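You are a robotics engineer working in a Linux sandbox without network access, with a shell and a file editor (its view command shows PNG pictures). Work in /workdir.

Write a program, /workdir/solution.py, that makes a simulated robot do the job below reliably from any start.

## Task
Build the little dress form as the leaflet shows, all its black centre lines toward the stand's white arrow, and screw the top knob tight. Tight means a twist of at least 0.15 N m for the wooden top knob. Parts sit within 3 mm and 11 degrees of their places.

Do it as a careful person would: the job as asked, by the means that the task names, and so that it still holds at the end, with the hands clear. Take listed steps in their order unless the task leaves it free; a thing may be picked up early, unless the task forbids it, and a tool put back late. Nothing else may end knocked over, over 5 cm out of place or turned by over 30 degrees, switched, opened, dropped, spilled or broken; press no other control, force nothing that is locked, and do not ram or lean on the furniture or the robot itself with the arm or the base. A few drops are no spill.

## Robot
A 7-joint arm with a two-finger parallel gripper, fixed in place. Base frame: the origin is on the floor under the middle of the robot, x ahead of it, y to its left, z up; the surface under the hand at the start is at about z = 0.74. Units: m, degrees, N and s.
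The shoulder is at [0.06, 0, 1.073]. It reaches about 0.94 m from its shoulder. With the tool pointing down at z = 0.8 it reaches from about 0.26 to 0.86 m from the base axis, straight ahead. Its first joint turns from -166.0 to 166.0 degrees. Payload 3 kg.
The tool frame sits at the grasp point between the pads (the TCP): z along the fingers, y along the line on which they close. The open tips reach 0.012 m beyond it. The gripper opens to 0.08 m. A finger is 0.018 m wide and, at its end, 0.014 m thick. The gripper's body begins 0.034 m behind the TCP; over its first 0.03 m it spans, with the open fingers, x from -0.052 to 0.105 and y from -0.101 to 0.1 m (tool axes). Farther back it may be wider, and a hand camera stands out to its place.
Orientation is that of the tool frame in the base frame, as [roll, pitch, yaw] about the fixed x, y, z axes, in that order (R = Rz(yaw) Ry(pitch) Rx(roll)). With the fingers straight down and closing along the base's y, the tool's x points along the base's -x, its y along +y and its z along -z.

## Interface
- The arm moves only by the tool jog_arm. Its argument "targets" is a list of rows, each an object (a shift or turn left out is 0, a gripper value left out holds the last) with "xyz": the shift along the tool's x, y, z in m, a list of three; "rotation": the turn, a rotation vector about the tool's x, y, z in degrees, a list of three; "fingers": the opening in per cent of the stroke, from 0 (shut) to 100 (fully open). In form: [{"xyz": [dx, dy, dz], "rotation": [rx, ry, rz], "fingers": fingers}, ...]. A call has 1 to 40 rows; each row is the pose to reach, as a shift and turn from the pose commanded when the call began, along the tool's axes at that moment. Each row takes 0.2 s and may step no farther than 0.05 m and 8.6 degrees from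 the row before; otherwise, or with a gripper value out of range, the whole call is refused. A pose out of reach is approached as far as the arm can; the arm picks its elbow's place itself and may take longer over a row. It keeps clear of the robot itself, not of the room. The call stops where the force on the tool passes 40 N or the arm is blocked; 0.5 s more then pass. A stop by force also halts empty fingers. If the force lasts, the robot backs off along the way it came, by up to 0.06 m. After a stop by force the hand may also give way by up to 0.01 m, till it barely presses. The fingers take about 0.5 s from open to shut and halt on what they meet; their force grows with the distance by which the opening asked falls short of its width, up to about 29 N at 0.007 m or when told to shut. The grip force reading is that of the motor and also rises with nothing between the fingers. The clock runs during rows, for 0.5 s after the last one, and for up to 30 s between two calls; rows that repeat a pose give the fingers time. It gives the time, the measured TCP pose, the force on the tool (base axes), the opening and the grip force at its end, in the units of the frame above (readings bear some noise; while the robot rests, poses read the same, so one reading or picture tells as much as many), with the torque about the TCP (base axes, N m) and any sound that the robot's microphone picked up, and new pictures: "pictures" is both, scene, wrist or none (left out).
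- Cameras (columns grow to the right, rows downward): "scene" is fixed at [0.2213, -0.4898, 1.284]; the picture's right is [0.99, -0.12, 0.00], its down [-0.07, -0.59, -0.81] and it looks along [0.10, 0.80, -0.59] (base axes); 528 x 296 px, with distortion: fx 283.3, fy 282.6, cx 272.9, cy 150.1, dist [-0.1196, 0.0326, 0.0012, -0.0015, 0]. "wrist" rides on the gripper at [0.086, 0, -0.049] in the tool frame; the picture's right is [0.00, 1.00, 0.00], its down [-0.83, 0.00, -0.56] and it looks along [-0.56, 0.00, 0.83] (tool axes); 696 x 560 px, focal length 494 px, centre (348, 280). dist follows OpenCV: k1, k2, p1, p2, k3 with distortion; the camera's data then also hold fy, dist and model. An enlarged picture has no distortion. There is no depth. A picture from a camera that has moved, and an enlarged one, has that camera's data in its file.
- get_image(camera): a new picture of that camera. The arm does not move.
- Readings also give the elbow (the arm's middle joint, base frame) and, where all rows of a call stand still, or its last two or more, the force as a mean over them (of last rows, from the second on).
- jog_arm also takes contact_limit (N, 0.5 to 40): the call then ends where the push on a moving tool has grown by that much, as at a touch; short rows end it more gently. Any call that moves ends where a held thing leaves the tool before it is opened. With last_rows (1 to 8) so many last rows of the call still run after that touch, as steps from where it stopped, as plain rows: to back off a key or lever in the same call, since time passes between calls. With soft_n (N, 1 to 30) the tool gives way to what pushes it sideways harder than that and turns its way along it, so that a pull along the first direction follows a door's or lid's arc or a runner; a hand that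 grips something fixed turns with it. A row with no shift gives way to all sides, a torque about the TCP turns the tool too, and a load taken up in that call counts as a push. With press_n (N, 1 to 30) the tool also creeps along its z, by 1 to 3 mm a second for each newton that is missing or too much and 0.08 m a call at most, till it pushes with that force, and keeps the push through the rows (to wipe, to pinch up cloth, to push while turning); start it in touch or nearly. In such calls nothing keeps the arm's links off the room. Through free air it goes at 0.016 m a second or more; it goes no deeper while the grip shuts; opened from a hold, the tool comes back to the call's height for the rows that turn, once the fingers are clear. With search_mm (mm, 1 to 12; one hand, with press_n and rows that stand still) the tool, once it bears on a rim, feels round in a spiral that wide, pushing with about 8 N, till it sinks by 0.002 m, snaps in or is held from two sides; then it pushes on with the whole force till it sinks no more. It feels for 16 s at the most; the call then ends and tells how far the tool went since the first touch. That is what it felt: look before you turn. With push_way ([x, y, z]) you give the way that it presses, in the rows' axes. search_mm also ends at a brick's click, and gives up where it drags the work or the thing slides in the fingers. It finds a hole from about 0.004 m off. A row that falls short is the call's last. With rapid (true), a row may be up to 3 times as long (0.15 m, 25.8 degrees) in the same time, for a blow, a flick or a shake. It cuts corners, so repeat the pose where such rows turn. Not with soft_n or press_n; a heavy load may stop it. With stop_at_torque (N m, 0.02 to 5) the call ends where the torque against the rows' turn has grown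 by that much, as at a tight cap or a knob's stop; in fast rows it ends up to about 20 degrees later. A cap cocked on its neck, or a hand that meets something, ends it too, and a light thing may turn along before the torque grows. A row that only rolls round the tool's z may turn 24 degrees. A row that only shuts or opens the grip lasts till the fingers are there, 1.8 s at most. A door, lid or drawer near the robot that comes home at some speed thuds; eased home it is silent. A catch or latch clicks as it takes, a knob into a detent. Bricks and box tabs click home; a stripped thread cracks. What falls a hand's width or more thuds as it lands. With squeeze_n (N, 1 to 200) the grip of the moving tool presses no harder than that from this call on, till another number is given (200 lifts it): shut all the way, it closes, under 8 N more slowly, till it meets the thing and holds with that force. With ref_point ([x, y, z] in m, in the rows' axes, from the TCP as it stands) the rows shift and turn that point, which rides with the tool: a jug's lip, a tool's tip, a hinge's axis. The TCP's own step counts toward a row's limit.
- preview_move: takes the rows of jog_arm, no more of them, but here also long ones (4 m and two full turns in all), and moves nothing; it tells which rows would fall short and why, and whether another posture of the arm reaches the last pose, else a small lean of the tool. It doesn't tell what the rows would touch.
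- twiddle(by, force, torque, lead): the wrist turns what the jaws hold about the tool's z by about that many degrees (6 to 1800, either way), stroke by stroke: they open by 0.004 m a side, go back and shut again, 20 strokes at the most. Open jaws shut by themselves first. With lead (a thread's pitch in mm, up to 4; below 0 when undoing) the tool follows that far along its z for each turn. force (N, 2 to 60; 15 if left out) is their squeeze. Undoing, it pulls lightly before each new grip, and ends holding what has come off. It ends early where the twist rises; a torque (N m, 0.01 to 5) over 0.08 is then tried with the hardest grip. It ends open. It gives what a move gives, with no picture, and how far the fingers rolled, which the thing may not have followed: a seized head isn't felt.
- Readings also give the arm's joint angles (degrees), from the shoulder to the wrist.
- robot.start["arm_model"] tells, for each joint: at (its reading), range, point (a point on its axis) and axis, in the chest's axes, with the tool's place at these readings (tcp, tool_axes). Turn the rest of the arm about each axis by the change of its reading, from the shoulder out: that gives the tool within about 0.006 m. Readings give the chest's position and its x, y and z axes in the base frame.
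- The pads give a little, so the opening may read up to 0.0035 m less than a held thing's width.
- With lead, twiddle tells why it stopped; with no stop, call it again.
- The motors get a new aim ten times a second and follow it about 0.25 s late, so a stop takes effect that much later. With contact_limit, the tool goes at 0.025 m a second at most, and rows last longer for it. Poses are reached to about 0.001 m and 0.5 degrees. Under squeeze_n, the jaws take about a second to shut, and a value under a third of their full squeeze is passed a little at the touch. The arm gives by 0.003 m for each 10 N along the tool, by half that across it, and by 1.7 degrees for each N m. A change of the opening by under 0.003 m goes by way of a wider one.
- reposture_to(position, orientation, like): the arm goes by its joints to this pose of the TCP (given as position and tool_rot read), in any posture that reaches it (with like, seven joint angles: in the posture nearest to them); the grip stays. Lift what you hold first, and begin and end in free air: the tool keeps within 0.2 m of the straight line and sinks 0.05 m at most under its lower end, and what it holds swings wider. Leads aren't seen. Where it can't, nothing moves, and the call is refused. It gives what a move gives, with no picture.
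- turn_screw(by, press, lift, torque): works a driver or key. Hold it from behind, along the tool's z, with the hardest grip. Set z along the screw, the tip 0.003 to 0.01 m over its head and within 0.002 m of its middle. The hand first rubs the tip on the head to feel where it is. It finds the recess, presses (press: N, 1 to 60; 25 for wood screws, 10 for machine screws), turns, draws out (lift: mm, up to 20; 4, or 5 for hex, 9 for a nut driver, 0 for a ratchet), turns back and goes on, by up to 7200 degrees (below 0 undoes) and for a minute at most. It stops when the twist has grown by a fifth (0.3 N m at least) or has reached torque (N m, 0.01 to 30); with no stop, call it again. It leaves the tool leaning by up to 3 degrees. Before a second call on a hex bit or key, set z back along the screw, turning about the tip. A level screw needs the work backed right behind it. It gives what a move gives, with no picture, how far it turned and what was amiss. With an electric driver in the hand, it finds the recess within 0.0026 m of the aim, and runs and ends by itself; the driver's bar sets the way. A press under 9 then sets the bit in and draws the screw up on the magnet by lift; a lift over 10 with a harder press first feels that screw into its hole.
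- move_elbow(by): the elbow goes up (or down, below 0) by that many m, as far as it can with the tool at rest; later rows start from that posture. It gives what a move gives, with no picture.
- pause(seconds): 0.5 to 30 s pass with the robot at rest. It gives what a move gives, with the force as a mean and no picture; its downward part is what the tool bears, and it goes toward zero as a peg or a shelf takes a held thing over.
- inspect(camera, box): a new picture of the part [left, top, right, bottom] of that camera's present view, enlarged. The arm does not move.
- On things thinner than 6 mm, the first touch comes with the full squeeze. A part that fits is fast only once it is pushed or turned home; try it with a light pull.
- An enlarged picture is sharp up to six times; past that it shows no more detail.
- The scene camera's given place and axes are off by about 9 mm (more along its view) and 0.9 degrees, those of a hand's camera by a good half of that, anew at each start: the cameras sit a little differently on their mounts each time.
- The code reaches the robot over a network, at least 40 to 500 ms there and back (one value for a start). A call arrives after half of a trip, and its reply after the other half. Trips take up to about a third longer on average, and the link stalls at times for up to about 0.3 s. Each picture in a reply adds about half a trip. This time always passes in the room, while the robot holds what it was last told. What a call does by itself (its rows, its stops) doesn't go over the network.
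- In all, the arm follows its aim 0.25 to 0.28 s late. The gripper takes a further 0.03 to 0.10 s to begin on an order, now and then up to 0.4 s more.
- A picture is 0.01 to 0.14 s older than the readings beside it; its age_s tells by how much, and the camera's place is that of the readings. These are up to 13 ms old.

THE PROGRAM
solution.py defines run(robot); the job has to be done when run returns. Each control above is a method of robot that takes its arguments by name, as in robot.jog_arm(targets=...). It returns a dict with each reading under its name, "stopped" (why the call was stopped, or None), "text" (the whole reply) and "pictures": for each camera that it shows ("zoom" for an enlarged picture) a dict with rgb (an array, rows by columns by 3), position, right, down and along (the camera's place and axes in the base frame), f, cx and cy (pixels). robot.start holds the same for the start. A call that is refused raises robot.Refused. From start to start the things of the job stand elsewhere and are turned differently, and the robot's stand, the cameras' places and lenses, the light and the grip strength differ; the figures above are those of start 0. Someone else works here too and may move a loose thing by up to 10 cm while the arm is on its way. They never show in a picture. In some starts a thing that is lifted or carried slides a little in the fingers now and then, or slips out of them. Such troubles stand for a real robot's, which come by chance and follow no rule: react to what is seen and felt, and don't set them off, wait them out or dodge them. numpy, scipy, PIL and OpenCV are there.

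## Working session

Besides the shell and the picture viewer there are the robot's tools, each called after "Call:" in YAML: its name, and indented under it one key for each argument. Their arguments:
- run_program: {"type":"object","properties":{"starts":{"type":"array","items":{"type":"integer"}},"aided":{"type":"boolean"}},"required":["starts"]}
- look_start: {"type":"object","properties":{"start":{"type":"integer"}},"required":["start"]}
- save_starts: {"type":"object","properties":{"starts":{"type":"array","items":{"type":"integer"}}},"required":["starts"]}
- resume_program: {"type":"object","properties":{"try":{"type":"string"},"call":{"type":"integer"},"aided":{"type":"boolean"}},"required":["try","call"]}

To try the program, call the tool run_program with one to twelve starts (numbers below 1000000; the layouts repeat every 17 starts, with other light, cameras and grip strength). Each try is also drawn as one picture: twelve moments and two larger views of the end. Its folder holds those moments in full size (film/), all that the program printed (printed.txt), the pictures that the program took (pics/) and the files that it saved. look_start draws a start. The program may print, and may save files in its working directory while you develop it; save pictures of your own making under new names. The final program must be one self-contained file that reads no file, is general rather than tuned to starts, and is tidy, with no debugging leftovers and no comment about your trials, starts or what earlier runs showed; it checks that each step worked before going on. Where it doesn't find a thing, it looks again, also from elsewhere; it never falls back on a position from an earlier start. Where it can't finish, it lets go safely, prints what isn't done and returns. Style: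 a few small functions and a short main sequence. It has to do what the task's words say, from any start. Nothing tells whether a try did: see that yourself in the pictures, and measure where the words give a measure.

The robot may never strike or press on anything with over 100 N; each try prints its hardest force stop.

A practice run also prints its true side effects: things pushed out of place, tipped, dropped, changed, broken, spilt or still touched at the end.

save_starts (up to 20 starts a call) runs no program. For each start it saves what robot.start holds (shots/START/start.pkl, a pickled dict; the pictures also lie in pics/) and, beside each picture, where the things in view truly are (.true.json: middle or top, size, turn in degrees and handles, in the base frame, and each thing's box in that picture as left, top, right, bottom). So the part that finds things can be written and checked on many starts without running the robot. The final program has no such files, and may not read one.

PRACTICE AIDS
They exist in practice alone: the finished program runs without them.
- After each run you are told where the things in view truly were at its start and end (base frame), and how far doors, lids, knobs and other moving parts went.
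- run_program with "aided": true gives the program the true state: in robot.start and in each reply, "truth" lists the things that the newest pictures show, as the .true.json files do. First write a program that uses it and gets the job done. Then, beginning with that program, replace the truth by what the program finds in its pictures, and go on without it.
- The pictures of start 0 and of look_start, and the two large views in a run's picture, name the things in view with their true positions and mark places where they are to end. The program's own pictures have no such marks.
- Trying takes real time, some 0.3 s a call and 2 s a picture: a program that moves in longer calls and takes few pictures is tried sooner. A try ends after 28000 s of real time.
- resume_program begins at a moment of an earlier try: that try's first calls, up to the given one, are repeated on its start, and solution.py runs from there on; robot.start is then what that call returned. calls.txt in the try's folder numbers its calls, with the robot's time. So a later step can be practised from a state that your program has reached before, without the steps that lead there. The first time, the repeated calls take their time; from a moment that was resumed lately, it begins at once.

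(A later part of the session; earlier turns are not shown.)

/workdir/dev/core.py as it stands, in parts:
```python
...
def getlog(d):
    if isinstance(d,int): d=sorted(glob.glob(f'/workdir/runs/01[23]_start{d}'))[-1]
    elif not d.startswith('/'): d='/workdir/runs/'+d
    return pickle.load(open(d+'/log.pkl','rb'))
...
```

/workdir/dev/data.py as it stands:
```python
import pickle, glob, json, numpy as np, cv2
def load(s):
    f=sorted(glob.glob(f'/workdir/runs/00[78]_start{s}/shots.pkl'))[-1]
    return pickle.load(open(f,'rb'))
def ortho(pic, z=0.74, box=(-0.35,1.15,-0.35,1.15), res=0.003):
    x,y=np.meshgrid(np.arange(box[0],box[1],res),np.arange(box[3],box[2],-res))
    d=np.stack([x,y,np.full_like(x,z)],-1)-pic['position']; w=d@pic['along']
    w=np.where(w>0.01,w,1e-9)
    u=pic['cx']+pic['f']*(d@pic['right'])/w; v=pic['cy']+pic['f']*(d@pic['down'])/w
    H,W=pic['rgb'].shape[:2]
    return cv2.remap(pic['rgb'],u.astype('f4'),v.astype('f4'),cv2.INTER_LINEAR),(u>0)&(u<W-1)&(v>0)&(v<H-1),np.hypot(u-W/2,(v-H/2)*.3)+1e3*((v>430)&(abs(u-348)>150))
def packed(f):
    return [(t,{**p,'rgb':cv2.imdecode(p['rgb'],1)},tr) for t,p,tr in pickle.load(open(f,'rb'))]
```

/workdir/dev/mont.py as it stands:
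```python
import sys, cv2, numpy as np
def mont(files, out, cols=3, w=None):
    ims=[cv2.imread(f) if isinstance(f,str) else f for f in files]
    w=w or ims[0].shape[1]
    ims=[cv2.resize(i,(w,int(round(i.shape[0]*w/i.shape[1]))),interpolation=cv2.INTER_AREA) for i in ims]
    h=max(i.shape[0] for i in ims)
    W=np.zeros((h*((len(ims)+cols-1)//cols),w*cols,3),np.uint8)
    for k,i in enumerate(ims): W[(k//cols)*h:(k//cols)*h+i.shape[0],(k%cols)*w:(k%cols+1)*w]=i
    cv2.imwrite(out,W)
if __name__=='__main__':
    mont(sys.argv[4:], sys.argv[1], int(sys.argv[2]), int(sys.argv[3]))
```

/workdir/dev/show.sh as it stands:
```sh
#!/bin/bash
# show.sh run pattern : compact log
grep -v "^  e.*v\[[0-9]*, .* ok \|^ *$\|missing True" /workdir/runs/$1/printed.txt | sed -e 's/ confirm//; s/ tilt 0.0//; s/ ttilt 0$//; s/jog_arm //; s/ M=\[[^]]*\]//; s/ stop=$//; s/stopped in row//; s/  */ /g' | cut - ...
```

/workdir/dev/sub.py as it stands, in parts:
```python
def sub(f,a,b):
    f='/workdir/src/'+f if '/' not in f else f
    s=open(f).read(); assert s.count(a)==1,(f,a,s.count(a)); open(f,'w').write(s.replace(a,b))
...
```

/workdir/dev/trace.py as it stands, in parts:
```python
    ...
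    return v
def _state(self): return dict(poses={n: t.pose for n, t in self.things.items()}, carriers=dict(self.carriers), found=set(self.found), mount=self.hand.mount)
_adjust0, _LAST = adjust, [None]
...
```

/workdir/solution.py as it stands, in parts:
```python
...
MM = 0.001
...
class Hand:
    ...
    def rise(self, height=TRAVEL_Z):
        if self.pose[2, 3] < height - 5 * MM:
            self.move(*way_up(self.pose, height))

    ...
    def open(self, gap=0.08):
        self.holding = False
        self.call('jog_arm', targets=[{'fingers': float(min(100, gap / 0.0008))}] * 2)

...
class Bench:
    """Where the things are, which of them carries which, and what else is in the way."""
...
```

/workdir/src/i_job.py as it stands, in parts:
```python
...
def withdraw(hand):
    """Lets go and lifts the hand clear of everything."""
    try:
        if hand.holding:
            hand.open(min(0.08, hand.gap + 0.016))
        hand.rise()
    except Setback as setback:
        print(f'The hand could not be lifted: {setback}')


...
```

```bash
cd /workdir; cat dev/core.py dev/sub.py dev/n4.py; dev/show.sh 020_start55 | tail -60
```

```text
import os; os.environ['OMP_NUM_THREADS']=os.environ['OPENBLAS_NUM_THREADS']='1'
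import sys, glob, time; sys.path.insert(0,'/workdir/dev')
_m=sys.modules['__main__']
for _f in sorted(glob.glob('/workdir/src/*.py')): exec(compile(open(_f).read(),_f,'exec'),_m.__dict__)
cv2.setNumThreads(1)
from data import load, pickle, packed
from mont import mont
from multiprocessing import Pool
def mkview(pic, mount=np.eye(4), blind=True):
    g=np.eye(4); g[:3,:3]=Rotation.from_matrix(np.column_stack([pic['right'],pic['down'],pic['along']])).as_matrix(); g[:3,3]=pic['position']
    v=View(tones(pic['rgb']),np.ones(pic['rgb'].shape[:2],np.uint8),g@mount,pic['f'],np.array([pic['cx'],pic['cy']])-.5); v.rgb=pic['rgb']; v.given=g
    if blind and pic['f']<500: v.seen[420:,:190]=0; v.seen[420:,500:]=0
    return v
def rect(v,T,half,res):
    x,y=np.meshgrid(np.arange(-half[0],half[0],res)+res/2,-(np.arange(-half[1],half[1],res)+res/2))
    return cv2.remap(v.rgb,v.pixels(apply(T,np.stack([x,y,0*x],-1))).astype('f4'),None,cv2.INTER_CUBIC)
def grid(im,n):
    im=np.clip(im*(230/np.percentile(im,98)),0,255).astype('u1')[:,:,::-1].copy(); H,W=im.shape[:2]
    for k in range(W//2%n,W,n): im[::4,k]=(255,255,255) if k!=W//2 else (0,0,255)
    for k in range(H//2%n,H,n): im[k,::4]=(255,255,255) if k!=H//2 else (0,0,255)
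    return im
def overlay(v,things,size=None,crop=True,up=2,around=()):
    im=np.clip(v.rgb*(230/np.percentile(v.rgb,98)),0,255).astype('u1')[:,:,::-1]; im=cv2.resize(im,None,fx=up,fy=up,interpolation=cv2.INTER_CUBIC); P=[]
    im[cv2.resize(v.seen,None,fx=up,fy=up)==0]//=2
    for t in things:
        w=View(None,np.ones((560*up,696*up),'u1'),v.camera,v.focal*up,(v.centre+.5)*up-.5)
        d,h=draw([t]+[o for o in [*things,*around] if o is not t],w,1); s,n=outline(cv2.GaussianBlur(d,(0,0),.7),np.isfinite(h))
        if len(s): im[s[::2,1],s[::2,0]]=(255,0,255); P.append(s)
    if crop and P:
        P=np.vstack(P); c=(P.min(0)+P.max(0))//2; r=int(np.ptp(P,axis=0).max()*.55)+10
        im=cv2.getRectSubPix(im,(2*r,2*r),(float(c[0]),float(c[1])))
    return cv2.resize(im,(size,size),interpolation=cv2.INTER_AREA if im.shape[0]>size else cv2.INTER_CUBIC) if size else im
NAMES={'hip section':'hip','waist section':'waist','rib section':'rib','chest section':'chest','shoulder section':'shoulder','neck section':'neck','wooden top knob':'knob','form stand':'stand','brass seat ring':'brass ring','steel neck ring':'steel ring','ring rest':'ring rest','arm rest':'arm rest'}
def true_pose(t):
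    return upright(t['centre'],t['foot_top_z'][0],t['yaw']-(0 if 'rest' in t['name'] else 90))
def chart(T):
    im=np.dstack([T.covered*200,T.bare*120+T.inside*50,T.covered*200]).astype('u1')
    for p,r in T.blobs(): cv2.circle(im,(int((p[0]+.6)/CELL),int((p[1]+.7)/CELL)),int(r/CELL),(0,255,255))
    return im[::-1][:400,40:].copy()
def getlog(d):
    if isinstance(d,int): d=sorted(glob.glob(f'/workdir/runs/01[23]_start{d}'))[-1]
    elif not d.startswith('/'): d='/workdir/runs/'+d
    return pickle.load(open(d+'/log.pkl','rb'))
def logview(L,i,mount=None):
    r=L['views'][i]; v=mkview({**r['pic'],'rgb':cv2.imdecode(r['pic']['rgb'],1)},r['mount'] if mount is None else mount,False)
    if r.get('tooled'): v.camera=r['pose']@(r['mount'] if mount is None else mount)
    v.seen=np.unpackbits(r['seen']).reshape(560,696); v.number=i; v.tool=r['pose']; return v
def logtruth(L,idx):
    T={}
    for i in idx:
        for t in L['views'][i]['truth'] or []:
            if t['name']=='padded arm': T.setdefault('arms',{})[t['yaw']]=t
            else: T[NAMES.get(t['name'],t['name'])]=t
    return T
class NoHand:
    def __init__(s,m): s.mount=m; s.gap=.08; s.calibrated=True
def logbench(st):
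    b=Bench(NoHand(st['mount'])); b.carriers=dict(st['carriers']); b.found=set(st['found'])
    for n,p in st['poses'].items(): b.things[n].pose=p
    return b
def surveyed(s):
    L=getlog(s); e=L['events'][0]; b=logbench(e['before']); V=[logview(L,i,b.hand.mount) for i in e['views']]
    return b,V,logtruth(L,e['views'])
def evpic(L,k,size=420,raw=False):
    e=L['events'][k]; b=logbench(e['before']); t=b.whole(e['name']); t.pose=e['pose']; out=[]
    for i in e['views'][-3:]:
        v=logview(L,i); out.append(overlay(v,[t],size,around=b.others(*b.group(e['name']))))
        if raw: out.append(cv2.resize(overlay(v,[],None,False,1),(size,size)))
    return out
def P(r): return frame(r['position'],Rotation.from_euler('xyz',r['tool_rot'],degrees=True).as_rotvec(degrees=True))
def plot(series,lo,hi,step,W=1400,H=300):
    im=np.full((H,W,3),255,'u1'); cols=[(255,0,0),(0,150,0),(0,0,255),(0,160,230),(200,0,200),(0,0,0),(200,200,0)]
    for y in np.arange(lo,hi+1e-9,step): k=int((hi-y)/(hi-lo)*(H-1)); im[k]=200; cv2.putText(im,f'{y:g}',(0,k),0,.4,(0,0,0))
    for i,(n,s) in enumerate(series.items()):
        cv2.polylines(im,[np.c_[np.linspace(30,W,len(s)),(hi-np.array(s))/(hi-lo)*(H-1)].astype('i4')],False,cols[i]); cv2.putText(im,n,(60+i*120,14),0,.5,cols[i])
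    return im
def postures(d):
    L=getlog(d); R=[r for c,_,r in L['calls']]; J=np.array([r['joint angles'] for r in R]); az=np.array([polar(P(r))[1] for r in R]); rr=np.array([polar(P(r))[0] for r in R])
    off=np.array([(np.array(r['elbow'])-ARM_ROOT)@toward(z+90) for r,z in zip(R,az)])*1e3; pj=np.array([Posture(P(r)).last_joint for r in R])
    return plot({'j1-az':J[:,0]-az,'j2':J[:,1],'j3':J[:,2],'elbow mm':off,'j7-model':wrap(J[:,6]-pj),'az':az},-150,150,50)
def fk(am,q):
    T=np.eye(4)
    for a,p,ax,v in zip(am['at'],am['point'],am['axis'],q): T=T@frame(p)@frame(turn=np.array(ax)*(v-a))@frame(-np.array(p))
    E=np.eye(4); E[:3,:3]=np.array(am['tool_axes']).T; E[:3,3]=am['tcp']; return frame([0,0,1.073])@T@E
def sub(f,a,b):
    f='/workdir/src/'+f if '/' not in f else f
    s=open(f).read(); assert s.count(a)==1,(f,a,s.count(a)); open(f,'w').write(s.replace(a,b))
def cut(f,a,b,new):
    f='/workdir/src/'+f if '/' not in f else f
    s=open(f).read(); i=s.index(a); j=s.index(b,i) if b else len(s); open(f,'w').write(s[:i]+new+s[j:])
exec(open('dev/core.py').read())
R=pickle.load(open('dev/benches.pkl','rb'))
def bench_of(s):
    st,tb,fx=R[s]; b=logbench(st); b.table=tb; b.fixtures=fx; b.homes={n:t.pose for n,t in b.things.items()}; return b
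def lean(g): return f'{-np.degrees(np.arcsin(g[2,0])):.0f}'
def shift(b,name,suits):
    hold,way,lift,place=plan_shift(b,name,suits); p=b.things[name].pose
    b.o.append(f'[shift {name} {distance(p,place)*1e3:.0f}mm turn {turn_of(inverse(p)@place)[2]:.0f} lean {lean(hold)} lift {lift}]'); b.put(name,place)
def one(s):
    b=bench_of(s); b.o=o=[]; t0=time.time()
    for n in STEPS:
        try: make_room(b,n)
        except Setback as e: o.append(f'!!{e}')
        p=next(fittings(b,n),None)
        if p and (tilt(p.grip)>1 or n in ARMS): o.append(f'{n[:6]}:{lean(p.grip)}'+(f'h{heading_of(p.grip):.0f}' if n in ARMS else ''))
        b.things[n].pose=b.seats(n)[p.seat if p else 0]; b.carriers[n]='stand'; b.found.discard(n)
    print(s,f'L{s%17} {time.time()-t0:.0f}s',' '.join(o),flush=True)
if __name__=='__main__':
  with Pool(2) as p: p.map(one,range(34,51),1)
 e67 #299 steel ring v[60] ok 0.78 (419.5,418.3,748.0) yaw -22.1 step [0.8 0.2 0. ] [ 0. 0. -0.] | err [0.5 0.3] dz 0.0 dyaw -90.1
 e68 #301 steel ring v[61] ok 0.51 (418.0,418.6,748.0) yaw -22.1 step [-1.4 -0.3 0. ] [ 0. 0. -0.] | err [-1. 0.6] dz 0.0 dyaw -90.1
 #304 t=688 {'contact_limit': 4} p=[418.5, 419.5, 758.4] F=[0.5, -0.8, -0.1] gap=0.0466 j7=65.4
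 #306 t=691 {} p=[418.4, 419.7, 757.7] F=[0.3, 0.4, 0.0] gap=0.0287 j7=65.7
 e69 #311 steel ring v[62] NO 0.36 (155.7,465.9,1007.7) yaw -173.8 tilt 0.2 step [-0. -0. 1.2] [-0. 0. -0.] | err [ 0.7 -0.1] dz 0.7 dyaw -89.8 ttilt 1
 e70 #311 stand v[62] ok 0.62 (153.6,465.5,740.0) yaw -54.0 step [-0.2 -0.4 0. ] [0. 0. 0.1] | err [-0.4 -0.5] dz 0.0 dyaw 1.0
 #318 t=714 {'contact_limit': 3} p=[153.8, 466.0, 987.0] F=[1.6, 0.1, -0.4] gap=0.0287 j7=-107.1 stop= 1: contact
 e71 #323 stand v[63] ok 0.64 (153.6,465.1,740.0) yaw -54.1 step [ 0.1 -0.6 0. ] [ 0. 0. -0.] | err [-0.4 -0.9] dz 0.0 dyaw 0.9
 e72 #323 steel ring v[63] NO 0.50 (153.5,465.2,973.4) yaw -174.1 step [ 0.1 -0.1 -0.6] [0. 0. 0.] | err [0.5 0.2] dz -0.6 dyaw -89.1
 e75 #337 knob v[67] ok 0.75 (449.8,328.3,740.0) yaw -22.6 step [1.2 0.5 0. ] [0. 0. 0.] | err [0.8 0.3] dz 0.0 dyaw 18.4
 e76 #339 knob v[68] ok 0.73 (449.5,328.1,740.0) yaw -22.6 step [-0.2 -0.4 0. ] [0. 0. 0.] | err [0.5 0.1] dz 0.0 dyaw 18.4
 #342 t=766 {'contact_limit': 4} p=[449.0, 327.9, 764.2] F=[-0.7, -0.3, 1.1] gap=0.0431 j7=61.0
 #344 t=769 {} p=[449.0, 328.1, 759.8] F=[1.0, -0.3, 0.0] gap=0.0255 j7=60.8
 e77 #349 knob v[69] ok 0.66 (153.7,464.8,1009.6) yaw -174.0 tilt 0.3 step [-0. 0. 0.8] [ 0. -0. 0.] | err [-0.3 -0.2] dz -0.4 dyaw 15.0
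 e78 #349 stand v[69] ok 0.60 (153.7,465.2,740.0) yaw -54.2 step [ 0.2 -0.2 0. ] [ 0. 0. -0.3] | err [-0.3 -0.8] dz 0.0 dyaw 0.8
 #356 t=791 {'contact_limit': 3} p=[154.8, 465.3, 1007.2] F=[-1.3, -0.5, 0.8] gap=0.0254 j7=-108.6 stop= 1: contact
 #357 t=797 {'press_n': 4, 'search_mm': 4} p=[153.6, 465.8, 1004.3] F=[0.9, 3.0, -0.8] gap=0.0254 j7=-108.3 stop= 3: it sank and bears again, or is held from two sides
 #358 t=859 twiddle {'by': 1800, 'lead': 1.0, 'torque': 0.25} p=[153.3, 466.0, 1001.3] F=[0.3, -0.7, 0.8] gap=0.0397 j7=97.6
 #359 t=919 twiddle {'by': 1800, 'lead': 1.0, 'torque': 0.25} p=[153.4, 465.9, 999.2] F=[0.6, 0.2, -0.3] gap=0.0407 j7=97.4
 #360 t=955 twiddle {'by': 1800, 'lead': 1.0, 'torque': 0.25} p=[153.7, 465.9, 997.9] F=[-0.3, -0.7, -0.5] gap=0.0398 j7=-51.7 stop=the twist at the wrist rose to the torque asked for
 e79 #366 stand v[70] ok 0.63 (153.7,465.4,740.0) yaw -55.5 step [ 0.1 -0. 0. ] [ 0. 0. -1.6] | err [-0.3 -0.6] dz 0.0 dyaw -0.5
 e80 #366 knob v[70] ok 0.66 (153.7,465.6,977.0) yaw -175.5 step [-0. -0.2 -3. ] [ 0. 0. -0.] | err [-0.3 -0.4] dz -2.0 dyaw 97.5
 e81 #370 first arm v[71] ok 0.82 (451.6,574.8,900.0) yaw 173.7 tilt 2.0 step [-0.9 -0.1 0. ] [ 0.7 -1.1 0. ] | err [ 2.8 -0.5] dz 0.0 dyaw -0.3 ttilt 3
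 e82 #372 first arm v[72] ok 0.64 (451.7,574.1,900.1) yaw 172.6 tilt 0.9 step [-0.2 0.7 0. ] [-0.6 -1. -1.1] | err [ 1.9 -0.1] dz 0.1 dyaw -1.4 ttilt 3
 #376 t=987 {'contact_limit': 4} p=[424.4, 580.6, 900.5] F=[0.0, -0.5, 0.1] gap=0.0397 j7=70.5
 #378 t=989 {} p=[424.3, 577.2, 897.5] F=[-0.1, -0.3, 0.1] gap=0.0227 j7=70.4
first arm: it slipped out of the fingers
 #381 t=998 {} p=[312.4, 550.3, 1189.9] F=[2.3, -1.3, 1.4] gap=0.0002 j7=-41.8 stop= 1: the held thing left the tool
first arm: the hand did not get through: 1: the held thing left the tool; the commanded pose is now the measured one
 e88 #405 first arm v[78, 79, 80] NO 0.14 (449.2,581.9,899.9) yaw -154.0 tilt 7.8 step [ 2.2 -7. 0. ] [-7.5 1.2 32.4] | err [-58.9 13.5] dz -0.1 dyaw -148.0 ttilt 3
 e90 #405 first arm v[78, 79, 80] NO 0.09 (189.3,489.7,947.4) yaw 45.1 tilt 3.3 step [-0. 0. -1.6] [-0.6 3.2 10.8] | err [-52.5 11.4] dz 181.4 dyaw 70.1 ttilt 88
 e92 #405 first arm v[78, 79, 80] NO 0.07 (118.3,441.2,945.4) yaw -144.4 tilt 3.3 step [-0. 0. -3.6] [-0.6 3.3 1.3] | err [-141.2 -50.9] dz 179.4 dyaw -119.4 ttilt 88
 missing False
 e94 #417 first arm v[82, 83, 84] NO 0.13 (447.7,581.7,899.8) yaw -165.8 tilt 5.2 step [ 3.5 -6.7 0. ] [-2.7 1.7 20.4] | err [-59.7 10.9] dz -0.2 dyaw -159.8 ttilt 3
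 e96 #417 first arm v[82, 83, 84] NO 0.09 (189.3,489.7,946.7) yaw 44.5 tilt 4.0 step [ 0. 0. -2.3] [-0.2 4. 10.2] | err [-53.4 11.2] dz 180.7 dyaw 69.5 ttilt 88
 e98 #417 first arm v[82, 83, 84] NO 0.10 (118.5,441.1,951.7) yaw -148.5 tilt 3.3 step [-0.1 0.1 2.7] [-2.3 2.5 -2.8] | err [-143.4 -49. ] dz 185.7 dyaw -123.5 ttilt 88
 missing False
 e100 #428 first arm v[85, 86, 87] NO 0.14 (448.8,582.1,899.9) yaw -162.4 tilt 5.3 step [ 2.6 -7.1 -0. ] [-3.4 1.6 23.9] | err [-58.7 11.2] dz -0.1 dyaw -156.4 ttilt 3
 e102 #428 first arm v[85, 86, 87] NO 0.09 (189.3,489.8,946.7) yaw 43.6 tilt 1.8 step [ 0. 0. -2.3] [0.3 1.8 9.3] | err [-51.6 13.1] dz 180.7 dyaw 68.6 ttilt 88
 e104 #428 first arm v[85, 86, 87] NO 0.09 (118.4,441.3,950.4) yaw -147.7 tilt 3.2 step [-0.1 0.1 1.4] [-1.3 2.9 -2. ] | err [-142.4 -49.7] dz 184.4 dyaw -122.7 ttilt 88
 missing False
 mount [-1.24 -1.73 6.34] [-0.12 -0.29 0.4 ] 15 views [0.82, 0.65, 0.75]
 e105 survey 26s table (787.8,246.6,740.0) yaw 89.3 [0.59 1.372]
first arm: it, or the stand, is not to be seen
 e110 #454 first arm v[93, 94, 95] NO 0.15 (452.1,581.0,900.0) yaw -158.0 tilt 5.0 step [-0.7 -6.5 -0. ] [-5.1 -0.4 28.1] | err [-57.6 10.7] dz 0.0 dyaw -152.0 ttilt 3
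 e112 #454 first arm v[93, 94, 95] NO 0.09 (189.1,489.7,949.0) yaw 41.8 tilt 3.7 step [-0. 0. 0.] [1.5 3.4 7.3] | err [-53.7 12.6] dz 183.0 dyaw 66.8 ttilt 88
 e114 #454 first arm v[93, 94, 95] NO 0.07 (118.2,441.1,944.5) yaw -142.1 tilt 3.7 step [-0. -0. -4.5] [-0.9 3.6 3.5] | err [-141. -50.9] dz 178.5 dyaw -117.1 ttilt 88
 missing False
 e116 #466 first arm v[97, 98, 99] NO 0.14 (448.8,580.8,899.9) yaw -158.3 tilt 5.6 step [ 2.7 -5.9 0. ] [-4.7 1.2 27.8] | err [-59.1 10.3] dz -0.1 dyaw -152.3 ttilt 3
 e118 #466 first arm v[97, 98, 99] NO 0.09 (189.1,489.8,949.0) yaw 42.3 tilt 4.1 step [-0. 0. 0.] [1.1 4. 7.7] | err [-54.1 12.1] dz 183.0 dyaw 67.3 ttilt 88
 e120 #466 first arm v[97, 98, 99] NO 0.11 (118.2,441.1,952.9) yaw -149.3 tilt 3.1 step [-0.1 0. 3.9] [-0.9 3. -3.6] | err [-142.4 -49.9] dz 186.9 dyaw -124.3 ttilt 88
 missing False
 e122 #477 first arm v[100, 101, 102] NO 0.13 (449.3,580.0,899.9) yaw -165.6 tilt 4.8 step [ 2.1 -5.1 -0. ] [-3.1 1.1 20.7] | err [-58.8 9.5] dz -0.1 dyaw -159.6 ttilt 3
 e124 #477 first arm v[100, 101, 102] NO 0.10 (189.2,489.9,949.7) yaw 41.9 tilt 3.8 step [0. 0. 0.7] [1. 3.7 7.3] | err [-53.7 12.2] dz 183.7 dyaw 66.9 ttilt 88
 e126 #477 first arm v[100, 101, 102] NO 0.10 (118.4,441.1,952.2) yaw -149.1 tilt 3.0 step [-0.1 0.1 3.2] [-0.3 3. -3.6] | err [-141.8 -50.5] dz 186.2 dyaw -124.1 ttilt 88
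 missing False
 mount [-0.92 -1.78 6.54] [-0.12 -0.33 0.36] 15 views [0.82, 0.64, 0.76]
 e127 survey 25s table (787.5,235.0,740.0) yaw 88.8 [0.598 1.379]
first arm: it, or the stand, is not to be seen
Not done: first arm, second arm.
```

View /workdir/start0/pics/000_scene.png

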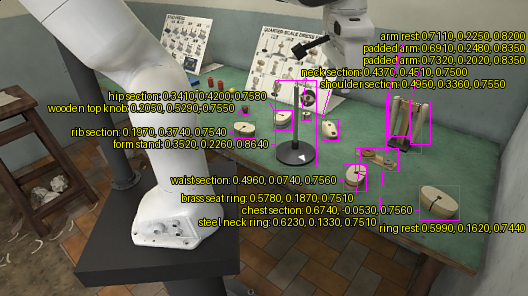

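View /workdir/leaf.png

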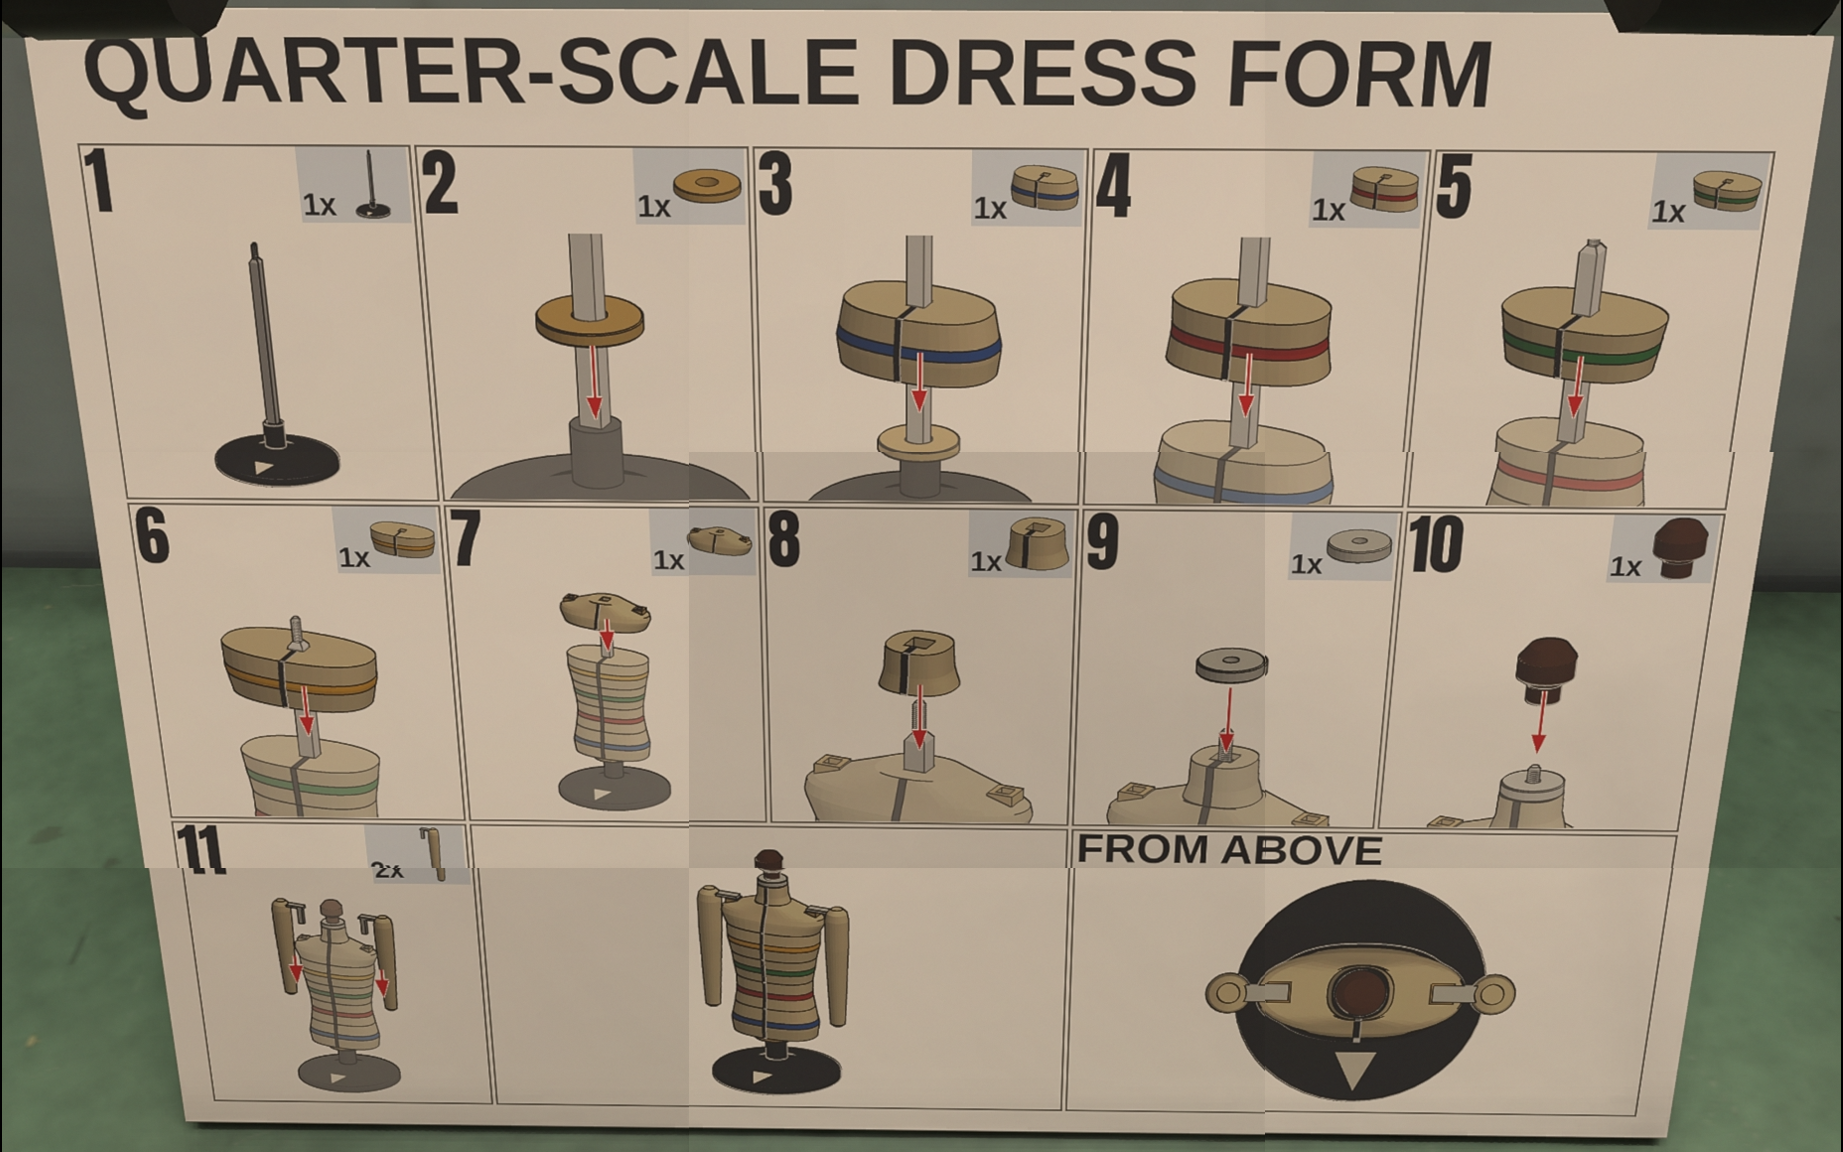

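```bash
cd /workdir; ls runs/020_start55 runs/020_start55/film; sed -n 360,386p runs/020_start55/calls.txt | cut -c1-200; dev/show.sh 020_start51 | grep -n -B6 -A3 "slipped" | cut -c1-180; dev/show.sh 018_start51 | grep -n -B2 -A1 "slipped" | cut -c1-180;  dev/show.sh 018_start55 | grep -n -B2 -A1 "slipped" | cut -c1-180; dev/show.sh 016_start51 | grep -n -B2 -A1 "slipped" | cut -c1-180;  dev/show.sh 016_start55 | grep -n -B2 -A1 "slipped" | cut -c1-180; dev/show.sh 020_start55 | grep -n -B2 -A1 "slipped" | cut -c1-180
```

```text
runs/020_start55:
calls.txt
film
film.png
log.pkl
pics
printed.txt
solution.py

runs/020_start55/film:
00_0s.png
01_40s.png
02_94s.png
03_145s.png
04_206s.png
05_287s.png
06_443s.png
07_612s.png
08_797s.png
09_968s.png
10_1137s.png
11_1268s.png
360 955.2 s twiddle
361 956.5 s jog_arm
362 957.8 s jog_arm
363 959.1 s jog_arm
364 960.2 s jog_arm
365 962.2 s reposture_to
366 963.7 s jog_arm
367 967.9 s jog_arm
368 971.1 s jog_arm
369 974.1 s jog_arm
370 975.6 s jog_arm
371 978.8 s jog_arm
372 980.2 s jog_arm
373 982.0 s jog_arm
374 983.1 s jog_arm
375 984.2 s jog_arm
376 986.8 s jog_arm
377 987.9 s jog_arm
378 989.2 s jog_arm
379 992.5 s jog_arm
380 996.4 s jog_arm
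381 997.5 s jog_arm
382 1000.1 s jog_arm
383 1002.6 s jog_arm
384 1004.0 s jog_arm
385 1007.4 s jog_arm
386 1008.9 s jog_arm
32- e22 #109 waist v[23] ok 0.69 (352.3,226.0,830.4) yaw -69.8 step [ 0.1 -0. -1.6] [0. 0. 0.1] | err [ 0.3 -0. ] dz -1.6 dyaw 0.2
33- e23 #113 rib v[24] ok 0.77 (197.4,374.2,740.0) yaw -132.2 step [-0.2 -0.2 0. ] [ 0. 0. -0.1] | err [0.4 0.2] dz 0.0 dyaw -0.2
34- e24 #115 rib v[25] ok 0.67 (197.4,374.0,740.0) yaw -132.2 step [0.1 0.2 0. ] [ 0. 0. -0.] | err [ 0.4 -0. ] dz 0.0 dyaw -0.2
35- #119 t=250 {'contact_limit': 4} p=[197.8, 373.7, 764.6] F=[-0.6, -0.2, -0.1] gap=0.0709 j7=-61.7
36- #121 t=253 {} p=[196.9, 373.5, 762.8] F=[0.0, -0.2, 0.0] gap=0.0536 j7=-60.8
37- #122 t=255 {} p=[198.3, 372.3, 964.2] F=[0.7, 0.7, 0.5] gap=0.0 j7=-72.0 stop= 10: the held thing left the tool
38:rib: it slipped out of the fingers
39- e33 #151 rib v[32, 33, 34] NO 0.19 (351.9,225.6,851.0) yaw -67.8 step [ 0. 0. -13.] [0. 0. 1.6] | err [ 76.9 -229.4] dz 111.0 dyaw 67.2 ttilt 180
40- missing False
41- e36 #162 rib v[36, 37, 38] NO 0.20 (351.9,225.8,850.4) yaw -67.8 step [ -0. 0. -13.6] [0. 0. 1.7] | err [ 76.9 -229.2] dz 110.4 dyaw 67.2 ttilt 180
17- #59 t=152 {} p=[339.6, 419.6, 770.0] F=[-0.3, -0.5, 0.5] gap=0.0538 j7=-199.1
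18- #60 t=154 {} p=[340.8, 420.0, 907.1] F=[-0.2, 0.9, 0.4] gap=0.0 j7=-182.6 stop= 8: the held thing left the tool
19:hip: it slipped out of the fingers
20- mount [ 4.18 -3.4 6.96] [-0.08 0.18 0.51] 9 views [0.78, 0.71, 0.78, 0.6, 0.76, 0.84, 0.74, 0.77, 0.72, 0.77]
106- #238 t=565 {} p=[416.6, 419.9, 755.9] F=[0.2, 0.1, 0.1] gap=0.0293 j7=87.1 stop=None
107- #239 t=568 {} p=[420.6, 419.9, 919.8] F=[0.2, 1.4, 1.6] gap=0.0003 j7=77.7 stop= 9: the held thing left the tool; the commanded pose is now the measured one
108:steel ring: it slipped out of the fingers
109- mount [-0.14 -2.51 5.86] [-0.15 -0.32 0.39] 8 views [0.74, 0.84, 0.72, 0.73, 0.67]
63- #217 t=502 {} p=[299.2, 669.5, 758.2] F=[-0.2, 0.3, 0.0] gap=0.0509 j7=23.9
64- #218 t=504 {} p=[298.3, 671.4, 916.4] F=[-0.6, 1.0, 3.6] gap=0.0 j7=24.8 stop= 8: the held thing left the tool
65:shoulder: it slipped out of the fingers
66- mount [-1.18 -1.87 6.74] [-0.13 -0.28 0.39] 8 views [0.81, 0.73, 0.79, 0.73, 0.72, 0.73]
--
112- #376 t=987 {'contact_limit': 4} p=[424.4, 580.6, 900.5] F=[0.0, -0.5, 0.1] gap=0.0397 j7=70.5
113- #378 t=989 {} p=[424.3, 577.2, 897.5] F=[-0.1, -0.3, 0.1] gap=0.0227 j7=70.4
114:first arm: it slipped out of the fingers
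115- #381 t=998 {} p=[312.4, 550.3, 1189.9] F=[2.3, -1.3, 1.4] gap=0.0002 j7=-41.8 stop= 1: the held thing left the tool
```

```bash
cd /workdir; cat > dev/build.sh <<'EOF'
#!/bin/bash
# build.sh [dev [RUN EVENT [extra.py]]]
cd /workdir; cat src/*.py > solution.py
if [ "$1" = dev ]; then cat dev/trace.py >> solution.py
  if [ -n "$2" ] && [ "$2" != - ]; then python3 - "$2" "$3" >> solution.py <<'PY'
import sys,pickle,base64
L=pickle.load(open(f'/workdir/runs/{sys.argv[1]}/log.pkl','rb')); st=L['events'][int(sys.argv[2])]['before']
st.setdefault('homes',{n:p for n,p in L['events'][0]['before']['poses'].items() if n in L['events'][0]['before']['found']})
print(f"import base64 as _b64\n_RESUME.append(_pickle.loads(_b64.b64decode({base64.b64encode(pickle.dumps(st))!r})))")
PY
  fi
  [ -n "$4" ] && cat "$4" >> solution.py
fi
python3 -m py_compile solution.py && wc -l solution.py; rm -rf __pycache__
EOF
python3 - <<'EOF'
exec(open('dev/sub.py').read())
sub('dev/trace.py',"def _state(self): return dict(poses={n: t.pose for n, t in self.things.items()}, carriers=dict(self.carriers), found=set(self.found), mount=self.hand.mount)",
"""def _state(self): return dict(poses={n: t.pose for n, t in self.things.items()}, carriers=dict(self.carriers), found=set(self.found), mount=self.hand.mount, homes=dict(self.homes))
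_RESUME, _init0 = [], Bench.__init__
def _init(self, hand):
    _init0(self, hand)
    for st in _RESUME:
        self.carriers, self.found, self.homes, hand.mount, hand.calibrated = dict(st['carriers']), set(st['found']), dict(st['homes']), st['mount'], True
        for n, p in st['poses'].items(): self.things[n].pose = p
Bench.__init__ = _init""")
sub('i_job.py','''        if hand.holding:
            hand.open(min(0.08, hand.gap + 0.016))
        hand.rise()
''','''        hand.open(min(0.08, hand.gap + 0.016) if hand.holding else hand.gap + MM)
        hand.rise()
        hand.open()
''')
EOF
dev/build.sh dev 020_start55 81
```

```text
1370 solution.py
```

Call:
resume_program:
  try: "020_start55"
  call: 366
  aided: true

```text
start 55: the program ran to its end; ended at 1483 s after 192 calls; force stops 0; side effects: none; picture: runs/021_start55/film.png
truly, at the start (base frame, m): form stand middle [0.154, 0.466, 0.864], turned 35.0 degrees; brass seat ring middle [0.354, 0.445, 0.751], turned 158.0 degrees; hip section middle [-0.033, 0.511, 0.758], turned -135.0 degrees; waist section middle [0.554, 0.315, 0.756], turned 180.0 degrees; rib section middle [-0.161, 0.527, 0.754], turned -118.0 degrees; chest section middle [0.6, 0.422, 0.756], turned 66.0 degrees; shoulder section middle [0.299, 0.669, 0.755], turned 48.0 degrees; neck section middle [0.01, 0.402, 0.75], turned 45.0 degrees; steel neck ring middle [0.419, 0.418, 0.751], turned 158.0 degrees; padded arm middle [0.498, 0.57, 0.835], turned -6.0 degrees; padded arm middle [0.436, 0.576, 0.835], turned 174.0 degrees; wooden top knob middle [0.449, 0.328, 0.755], turned 49.0 degrees; dress form leaflet middle [-0.023, 0.719, 0.873], turned 1.0 degrees
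truly, at the end (base frame, m): form stand middle [0.154, 0.466, 0.864], turned 35.0 degrees; hip section middle [0.154, 0.466, 0.814], turned 36.0 degrees; waist section middle [0.154, 0.466, 0.848], turned 34.0 degrees; rib section middle [0.154, 0.465, 0.878], turned 33.0 degrees; chest section middle [0.154, 0.465, 0.908], turned 35.0 degrees; shoulder section middle [0.154, 0.465, 0.939], turned 34.0 degrees; neck section middle [0.154, 0.465, 0.963], turned 33.0 degrees; steel neck ring middle [0.153, 0.465, 0.976], turned 2.0 degrees; padded arm middle [0.498, 0.57, 0.835], turned -6.0 degrees; padded arm middle [0.285, 0.473, 0.753], turned -7.0 degrees; wooden top knob middle [0.154, 0.466, 0.995], turned 177.0 degrees; dress form leaflet middle [-0.023, 0.719, 0.873], turned 1.0 degrees
```

```bash
cd /workdir; dev/show.sh 021_start55 | head -40
```

```text
 mount [-0.32 1.61 0.1 ] [0.18 0.02 0.05] 6 views [0.8, 0.69, 0.75]
 e3 survey 3s table (783.0,201.7,740.0) yaw 84.8 [0.606 1.195]
 e4 #26 first arm v[6] ok 0.80 (451.7,574.6,900.1) yaw 173.5 tilt 0.4 step [-1.3 -0.1 0. ] [ 0.2 -2.7 0.1] | err [1.2 0.1] dz 0.1 dyaw -0.5 ttilt 3
 e5 #28 first arm v[7] ok 0.57 (454.0,573.4,900.1) yaw 172.7 tilt 1.0 step [-2.4 1. 0. ] [-0.2 0.7 -0.8] | err [ 4.2 -0.8] dz 0.1 dyaw -1.3 ttilt 3
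 #36 t=1047 {'contact_limit': 4} p=[427.6, 577.4, 901.1] F=[0.6, -0.3, 0.1] gap=0.0398 j7=70.8
 #38 t=1050 {} p=[426.0, 576.9, 897.3] F=[-0.9, 0.6, -1.5] gap=0.0227 j7=70.3
 #41 t=1058 {} p=[311.2, 553.6, 1190.5] F=[-0.3, -0.6, -0.3] gap=0.0001 j7=-41.5 stop= 2: the held thing left the tool
first arm: it slipped out of the fingers
 e10 #66 first arm v[13, 14, 15] NO 0.12 (449.5,580.1,899.9) yaw -170.4 tilt 4.0 step [ 2. -5.6 0. ] [-1.5 0.8 15.9] | err [-59. 9.] dz -0.1 dyaw -164.4 ttilt 3
 e12 #66 first arm v[13, 14, 15] NO 0.09 (189.2,490.5,947.0) yaw 31.0 tilt 4.5 step [ 0.2 -0. -2. ] [ 3.8 2.4 -3.9] | err [-87.6 27.4] dz 181.0 dyaw 38.0 ttilt 88
 e14 #66 first arm v[13, 14, 15] NO 0.11 (118.5,441.3,955.6) yaw -142.1 tilt 3.1 step [-0. 0.1 6.6] [-1.8 2.6 3.1] | err [-177.1 -37.6] dz 189.6 dyaw -135.1 ttilt 88
 missing False
 e16 #77 first arm v[17, 18, 19] NO 0.12 (449.1,579.9,899.9) yaw -177.2 tilt 4.2 step [ 2.2 -5.3 0. ] [0.6 1.2 9. ] | err [-59.1 8.1] dz -0.1 dyaw -171.2 ttilt 3
 e18 #77 first arm v[17, 18, 19] NO 0.08 (189.2,490.6,947.0) yaw 27.8 tilt 5.6 step [ 0.1 -0. -2. ] [ 5.4 1.2 -7. ] | err [-86.9 29.1] dz 181.0 dyaw 34.8 ttilt 88
 e20 #77 first arm v[17, 18, 19] NO 0.10 (118.4,441.3,953.7) yaw -150.5 tilt 2.7 step [ 0. -0. 4.7] [ 0.6 2.7 -5.3] | err [-176.7 -38.1] dz 187.7 dyaw -143.5 ttilt 88
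 missing False
 e22 #88 first arm v[20, 21, 22] NO 0.14 (447.7,580.3,899.8) yaw -166.6 tilt 5.5 step [ 3.6 -5.4 0. ] [-2.7 2.1 19.8] | err [-59.3 9.7] dz -0.2 dyaw -160.6 ttilt 3
 e24 #88 first arm v[20, 21, 22] NO 0.09 (189.0,490.5,946.1) yaw 37.6 tilt 4.6 step [-0. 0. -2.9] [4.2 1.8 2.8] | err [-88.6 29.2] dz 180.1 dyaw 44.6 ttilt 88
 e26 #88 first arm v[20, 21, 22] NO 0.10 (118.4,441.5,953.4) yaw -150.2 tilt 3.6 step [-0. -0. 4.4] [ 2.2 2.8 -4.9] | err [-175.6 -39.4] dz 187.4 dyaw -143.2 ttilt 88
 missing False
 mount [ 0.26 -0.18 -0.05] [-0.02 -0.04 -0. ] 15 views [0.82, 0.63, 0.76]
 e27 survey 25s table (787.8,246.4,740.0) yaw 89.3 [0.59 1.368]
first arm: it, or the stand, is not to be seen
 e32 #116 first arm v[28, 29, 30] NO 0.11 (450.5,576.4,900.0) yaw -178.6 tilt 3.6 step [ 0.5 -1.6 0. ] [-2. 0.2 7.6] | err [-58.8 7.9] dz -0.0 dyaw -172.6 ttilt 3
 e34 #116 first arm v[28, 29, 30] NO 0.09 (189.2,489.9,951.0) yaw 27.7 tilt 4.9 step [0. 0. 2.] [ 2.6 4.2 -6.9] | err [-88.1 23.9] dz 185.0 dyaw 34.7 ttilt 88
 e36 #116 first arm v[28, 29, 30] NO 0.09 (118.3,441.2,951.6) yaw -141.5 tilt 4.7 step [-0. 0.1 2.6] [-3.2 3.5 4.1] | err [-177.5 -35.8] dz 185.6 dyaw -134.5 ttilt 88
 missing False
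 e38 #127 first arm v[32, 33, 34] NO 0.13 (450.1,581.2,899.9) yaw -178.0 tilt 3.6 step [ 1.3 -6.4 -0. ] [0.8 0.5 8.1] | err [-58.9 9.4] dz -0.1 dyaw -172.0 ttilt 3
 e40 #127 first arm v[32, 33, 34] NO 0.09 (189.1,489.9,951.5) yaw 26.9 tilt 6.8 step [ 0. -0. 2.5] [ 3.5 5.8 -7.7] | err [-90.2 23.8] dz 185.5 dyaw 33.9 ttilt 88
 e42 #127 first arm v[32, 33, 34] NO 0.10 (118.4,441.2,951.8) yaw -149.6 tilt 3.3 step [-0.1 0.1 2.8] [-1.8 2.7 -4. ] | err [-178. -36.] dz 185.8 dyaw -142.6 ttilt 88
 missing False
 e44 #138 first arm v[35, 36, 37] NO 0.14 (448.4,581.5,899.8) yaw -165.3 tilt 4.8 step [ 2.9 -6.5 0. ] [-2.6 1.4 21. ] | err [-59.3 10.3] dz -0.2 dyaw -159.3 ttilt 3
 e46 #138 first arm v[35, 36, 37] NO 0.09 (189.1,489.9,947.1) yaw 42.3 tilt 4.8 step [-0. 0. -1.9] [0.3 4.8 7.9] | err [-89.3 23.9] dz 181.1 dyaw 49.3 ttilt 88
 e48 #138 first arm v[35, 36, 37] NO 0.09 (118.3,441.3,952.1) yaw -149.1 tilt 3.7 step [-0.1 0.1 3.1] [-1.9 3.2 -3.4] | err [-177.7 -35.6] dz 186.1 dyaw -142.1 ttilt 88
 missing False
 mount [-0.11 -0.2 -0.18] [-0.01 0. -0. ] 15 views [0.82, 0.64, 0.76]
 e49 survey 23s table (787.7,240.9,740.0) yaw 89.1 [0.594 1.378]
first arm: it, or the stand, is not to be seen
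 e54 #166 first arm v[43, 44, 45] NO 0.13 (450.3,581.2,899.9) yaw -171.8 tilt 3.7 step [ 1. -6.2 0. ] [-1.1 0.7 14.2] | err [-58.4 10. ] dz -0.1 dyaw -165.8 ttilt 3
 e56 #166 first arm v[43, 44, 45] NO 0.08 (189.1,490.0,949.4) yaw 24.0 tilt 4.7 step [ 0. -0.1 0.4] [ 4.2 2. -10.6] | err [-86.5 26.1] dz 183.4 dyaw 31.0 ttilt 88
```

```bash
cd /workdir; cat > dev/t.py <<'EOF'
exec(open('dev/core.py').read())
for d,r in (('021_start55',range(36,43)),('020_start55',range(376,383))):
  L=getlog(d)
  for i in r:
    c,a,x=L['calls'][i]; print(i+1,c,len(a.get('targets',[])),x['t'],x['position'],x['tool_rot'],x['contact_force'],x['moment'],x['finger_gap'],x['grasp_force'],x['stopped'],x.get('sound'))
print(L['calls'][380][2]['text'])
print(L['calls'][381][2]['text'])
EOF
python3 dev/t.py; ls runs/021_start55/film
```

```text
37 jog_arm 1 1048.5 [0.426, 0.577, 0.8972] [179.7, 8.7, 172.8] [1.1, -0.6, -0.2] [0.02, 0.03, -0.02] 0.0398 0.0 None None
38 jog_arm 1 1049.8 [0.426, 0.5769, 0.8973] [179.7, 8.7, 172.8] [-0.9, 0.6, -1.5] [0.0, 0.0, -0.03] 0.0227 28.3 None None
39 jog_arm 12 1053.1 [0.408, 0.579, 1.1897] [179.9, 11.1, 173.3] [-0.2, 0.1, -1.1] [-0.03, -0.01, -0.01] 0.0227 28.2 None None
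40 jog_arm 15 1057.1 [0.3113, 0.5537, 1.1901] [179.8, 9.4, -76.6] [0.9, 0.0, -0.5] [0.02, -0.04, 0.0] 0.0126 0.0 None None
41 jog_arm 15 1058.2 [0.3112, 0.5536, 1.1905] [179.9, 9.4, -76.2] [-0.3, -0.6, -0.3] [0.01, 0.01, 0.0] 0.0001 21.5 stopped in row 2: the held thing left the tool; the commanded pose is now the measured one None
42 jog_arm 2 1059.5 [0.311, 0.5537, 1.1906] [179.9, 9.5, -76.2] [0.0, 0.0, -0.7] [0.02, 0.03, 0.01] 0.0001 21.7 None None
43 jog_arm 2 1061.2 [0.311, 0.5537, 1.1905] [179.9, 9.4, -76.2] [0.6, 0.3, -0.1] [0.0, -0.01, 0.0] 0.0801 0.1 None None
377 jog_arm 1 987.9 [0.4245, 0.5773, 0.8976] [-179.9, 8.9, 172.6] [-1.0, -0.2, 0.4] [0.02, -0.04, 0.03] 0.0397 0.0 None None
378 jog_arm 1 989.2 [0.4243, 0.5772, 0.8975] [-179.9, 8.9, 172.6] [-0.1, -0.3, 0.1] [0.06, -0.01, -0.03] 0.0227 27.9 None None
379 jog_arm 12 992.5 [0.4085, 0.5775, 1.1905] [179.9, 11.1, 173.5] [-0.3, -0.3, 0.1] [0.02, 0.02, 0.04] 0.0227 28.0 None None
380 jog_arm 15 996.4 [0.3099, 0.5519, 1.1894] [179.8, 9.7, -75.9] [0.1, 0.0, -0.5] [-0.02, 0.01, -0.02] 0.0002 4.6 None None
381 jog_arm 8 997.5 [0.3124, 0.5503, 1.1899] [179.9, 9.6, -76.3] [2.3, -1.3, 1.4] [0.12, 0.21, -0.02] 0.0002 21.6 stopped in row 1: the held thing left the tool; the commanded pose is now the measured one None
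382 jog_arm 8 1000.1 [0.4767, 0.325, 1.1928] [179.7, -2.8, -122.8] [1.0, 0.8, -0.2] [0.0, 0.0, -0.02] 0.0002 22.1 None None
383 jog_arm 8 1002.6 [0.5046, 0.0759, 1.2011] [179.9, -14.8, -170.3] [0.2, 0.3, -0.5] [0.01, -0.01, -0.03] 0.0002 21.6 None None
t: 997.5
position: [0.3124, 0.5503, 1.1899]
tool_rot: [179.9, 9.6, -76.3]
contact_force: [2.3, -1.3, 1.4]
moment: [0.12, 0.21, -0.02]
finger_gap: 0.0002
grasp_force: 21.6
joint angles: [60.2, 3.1, 3.5, 99.2, 6.4, 70.5, -41.8]
elbow: [0.1073, 0.0878, 1.3822]
joints allow a turn about the tool's z of: [160.0, -160.0]
chest position: [0.0003, -0.0003, 1.073]
chest axes: [[1.0, -0.0001, -0.0003], [0.0001, 1.0, 0.0003], [0.0003, -0.0003, 1.0]]
heard: thud
stopped in row 1: the held thing left the tool; the commanded pose is now the measured one
t: 1000.1
position: [0.4767, 0.325, 1.1928]
tool_rot: [179.7, -2.8, -122.8]
contact_force: [1.0, 0.8, -0.2]
moment: [0.0, 0.0, -0.02]
finger_gap: 0.0002
grasp_force: 22.1
joint angles: [45.6, -4.5, -7.1, 105.2, -1.1, 82.0, -18.5]
elbow: [0.1062, 0.0324, 1.3948]
joints allow a turn about the tool's z of: [130.0, -190.0]
chest position: [-0.0, 0.0002, 1.073]
chest axes: [[1.0, 0.0, 0.0], [0.0, 1.0, -0.0001], [0.0, 0.0001, 1.0]]
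00_0s.png
01_40s.png
02_114s.png
03_165s.png
04_230s.png
05_356s.png
06_492s.png
07_756s.png
08_919s.png
09_1075s.png
10_1324s.png
11_1483s.png
```

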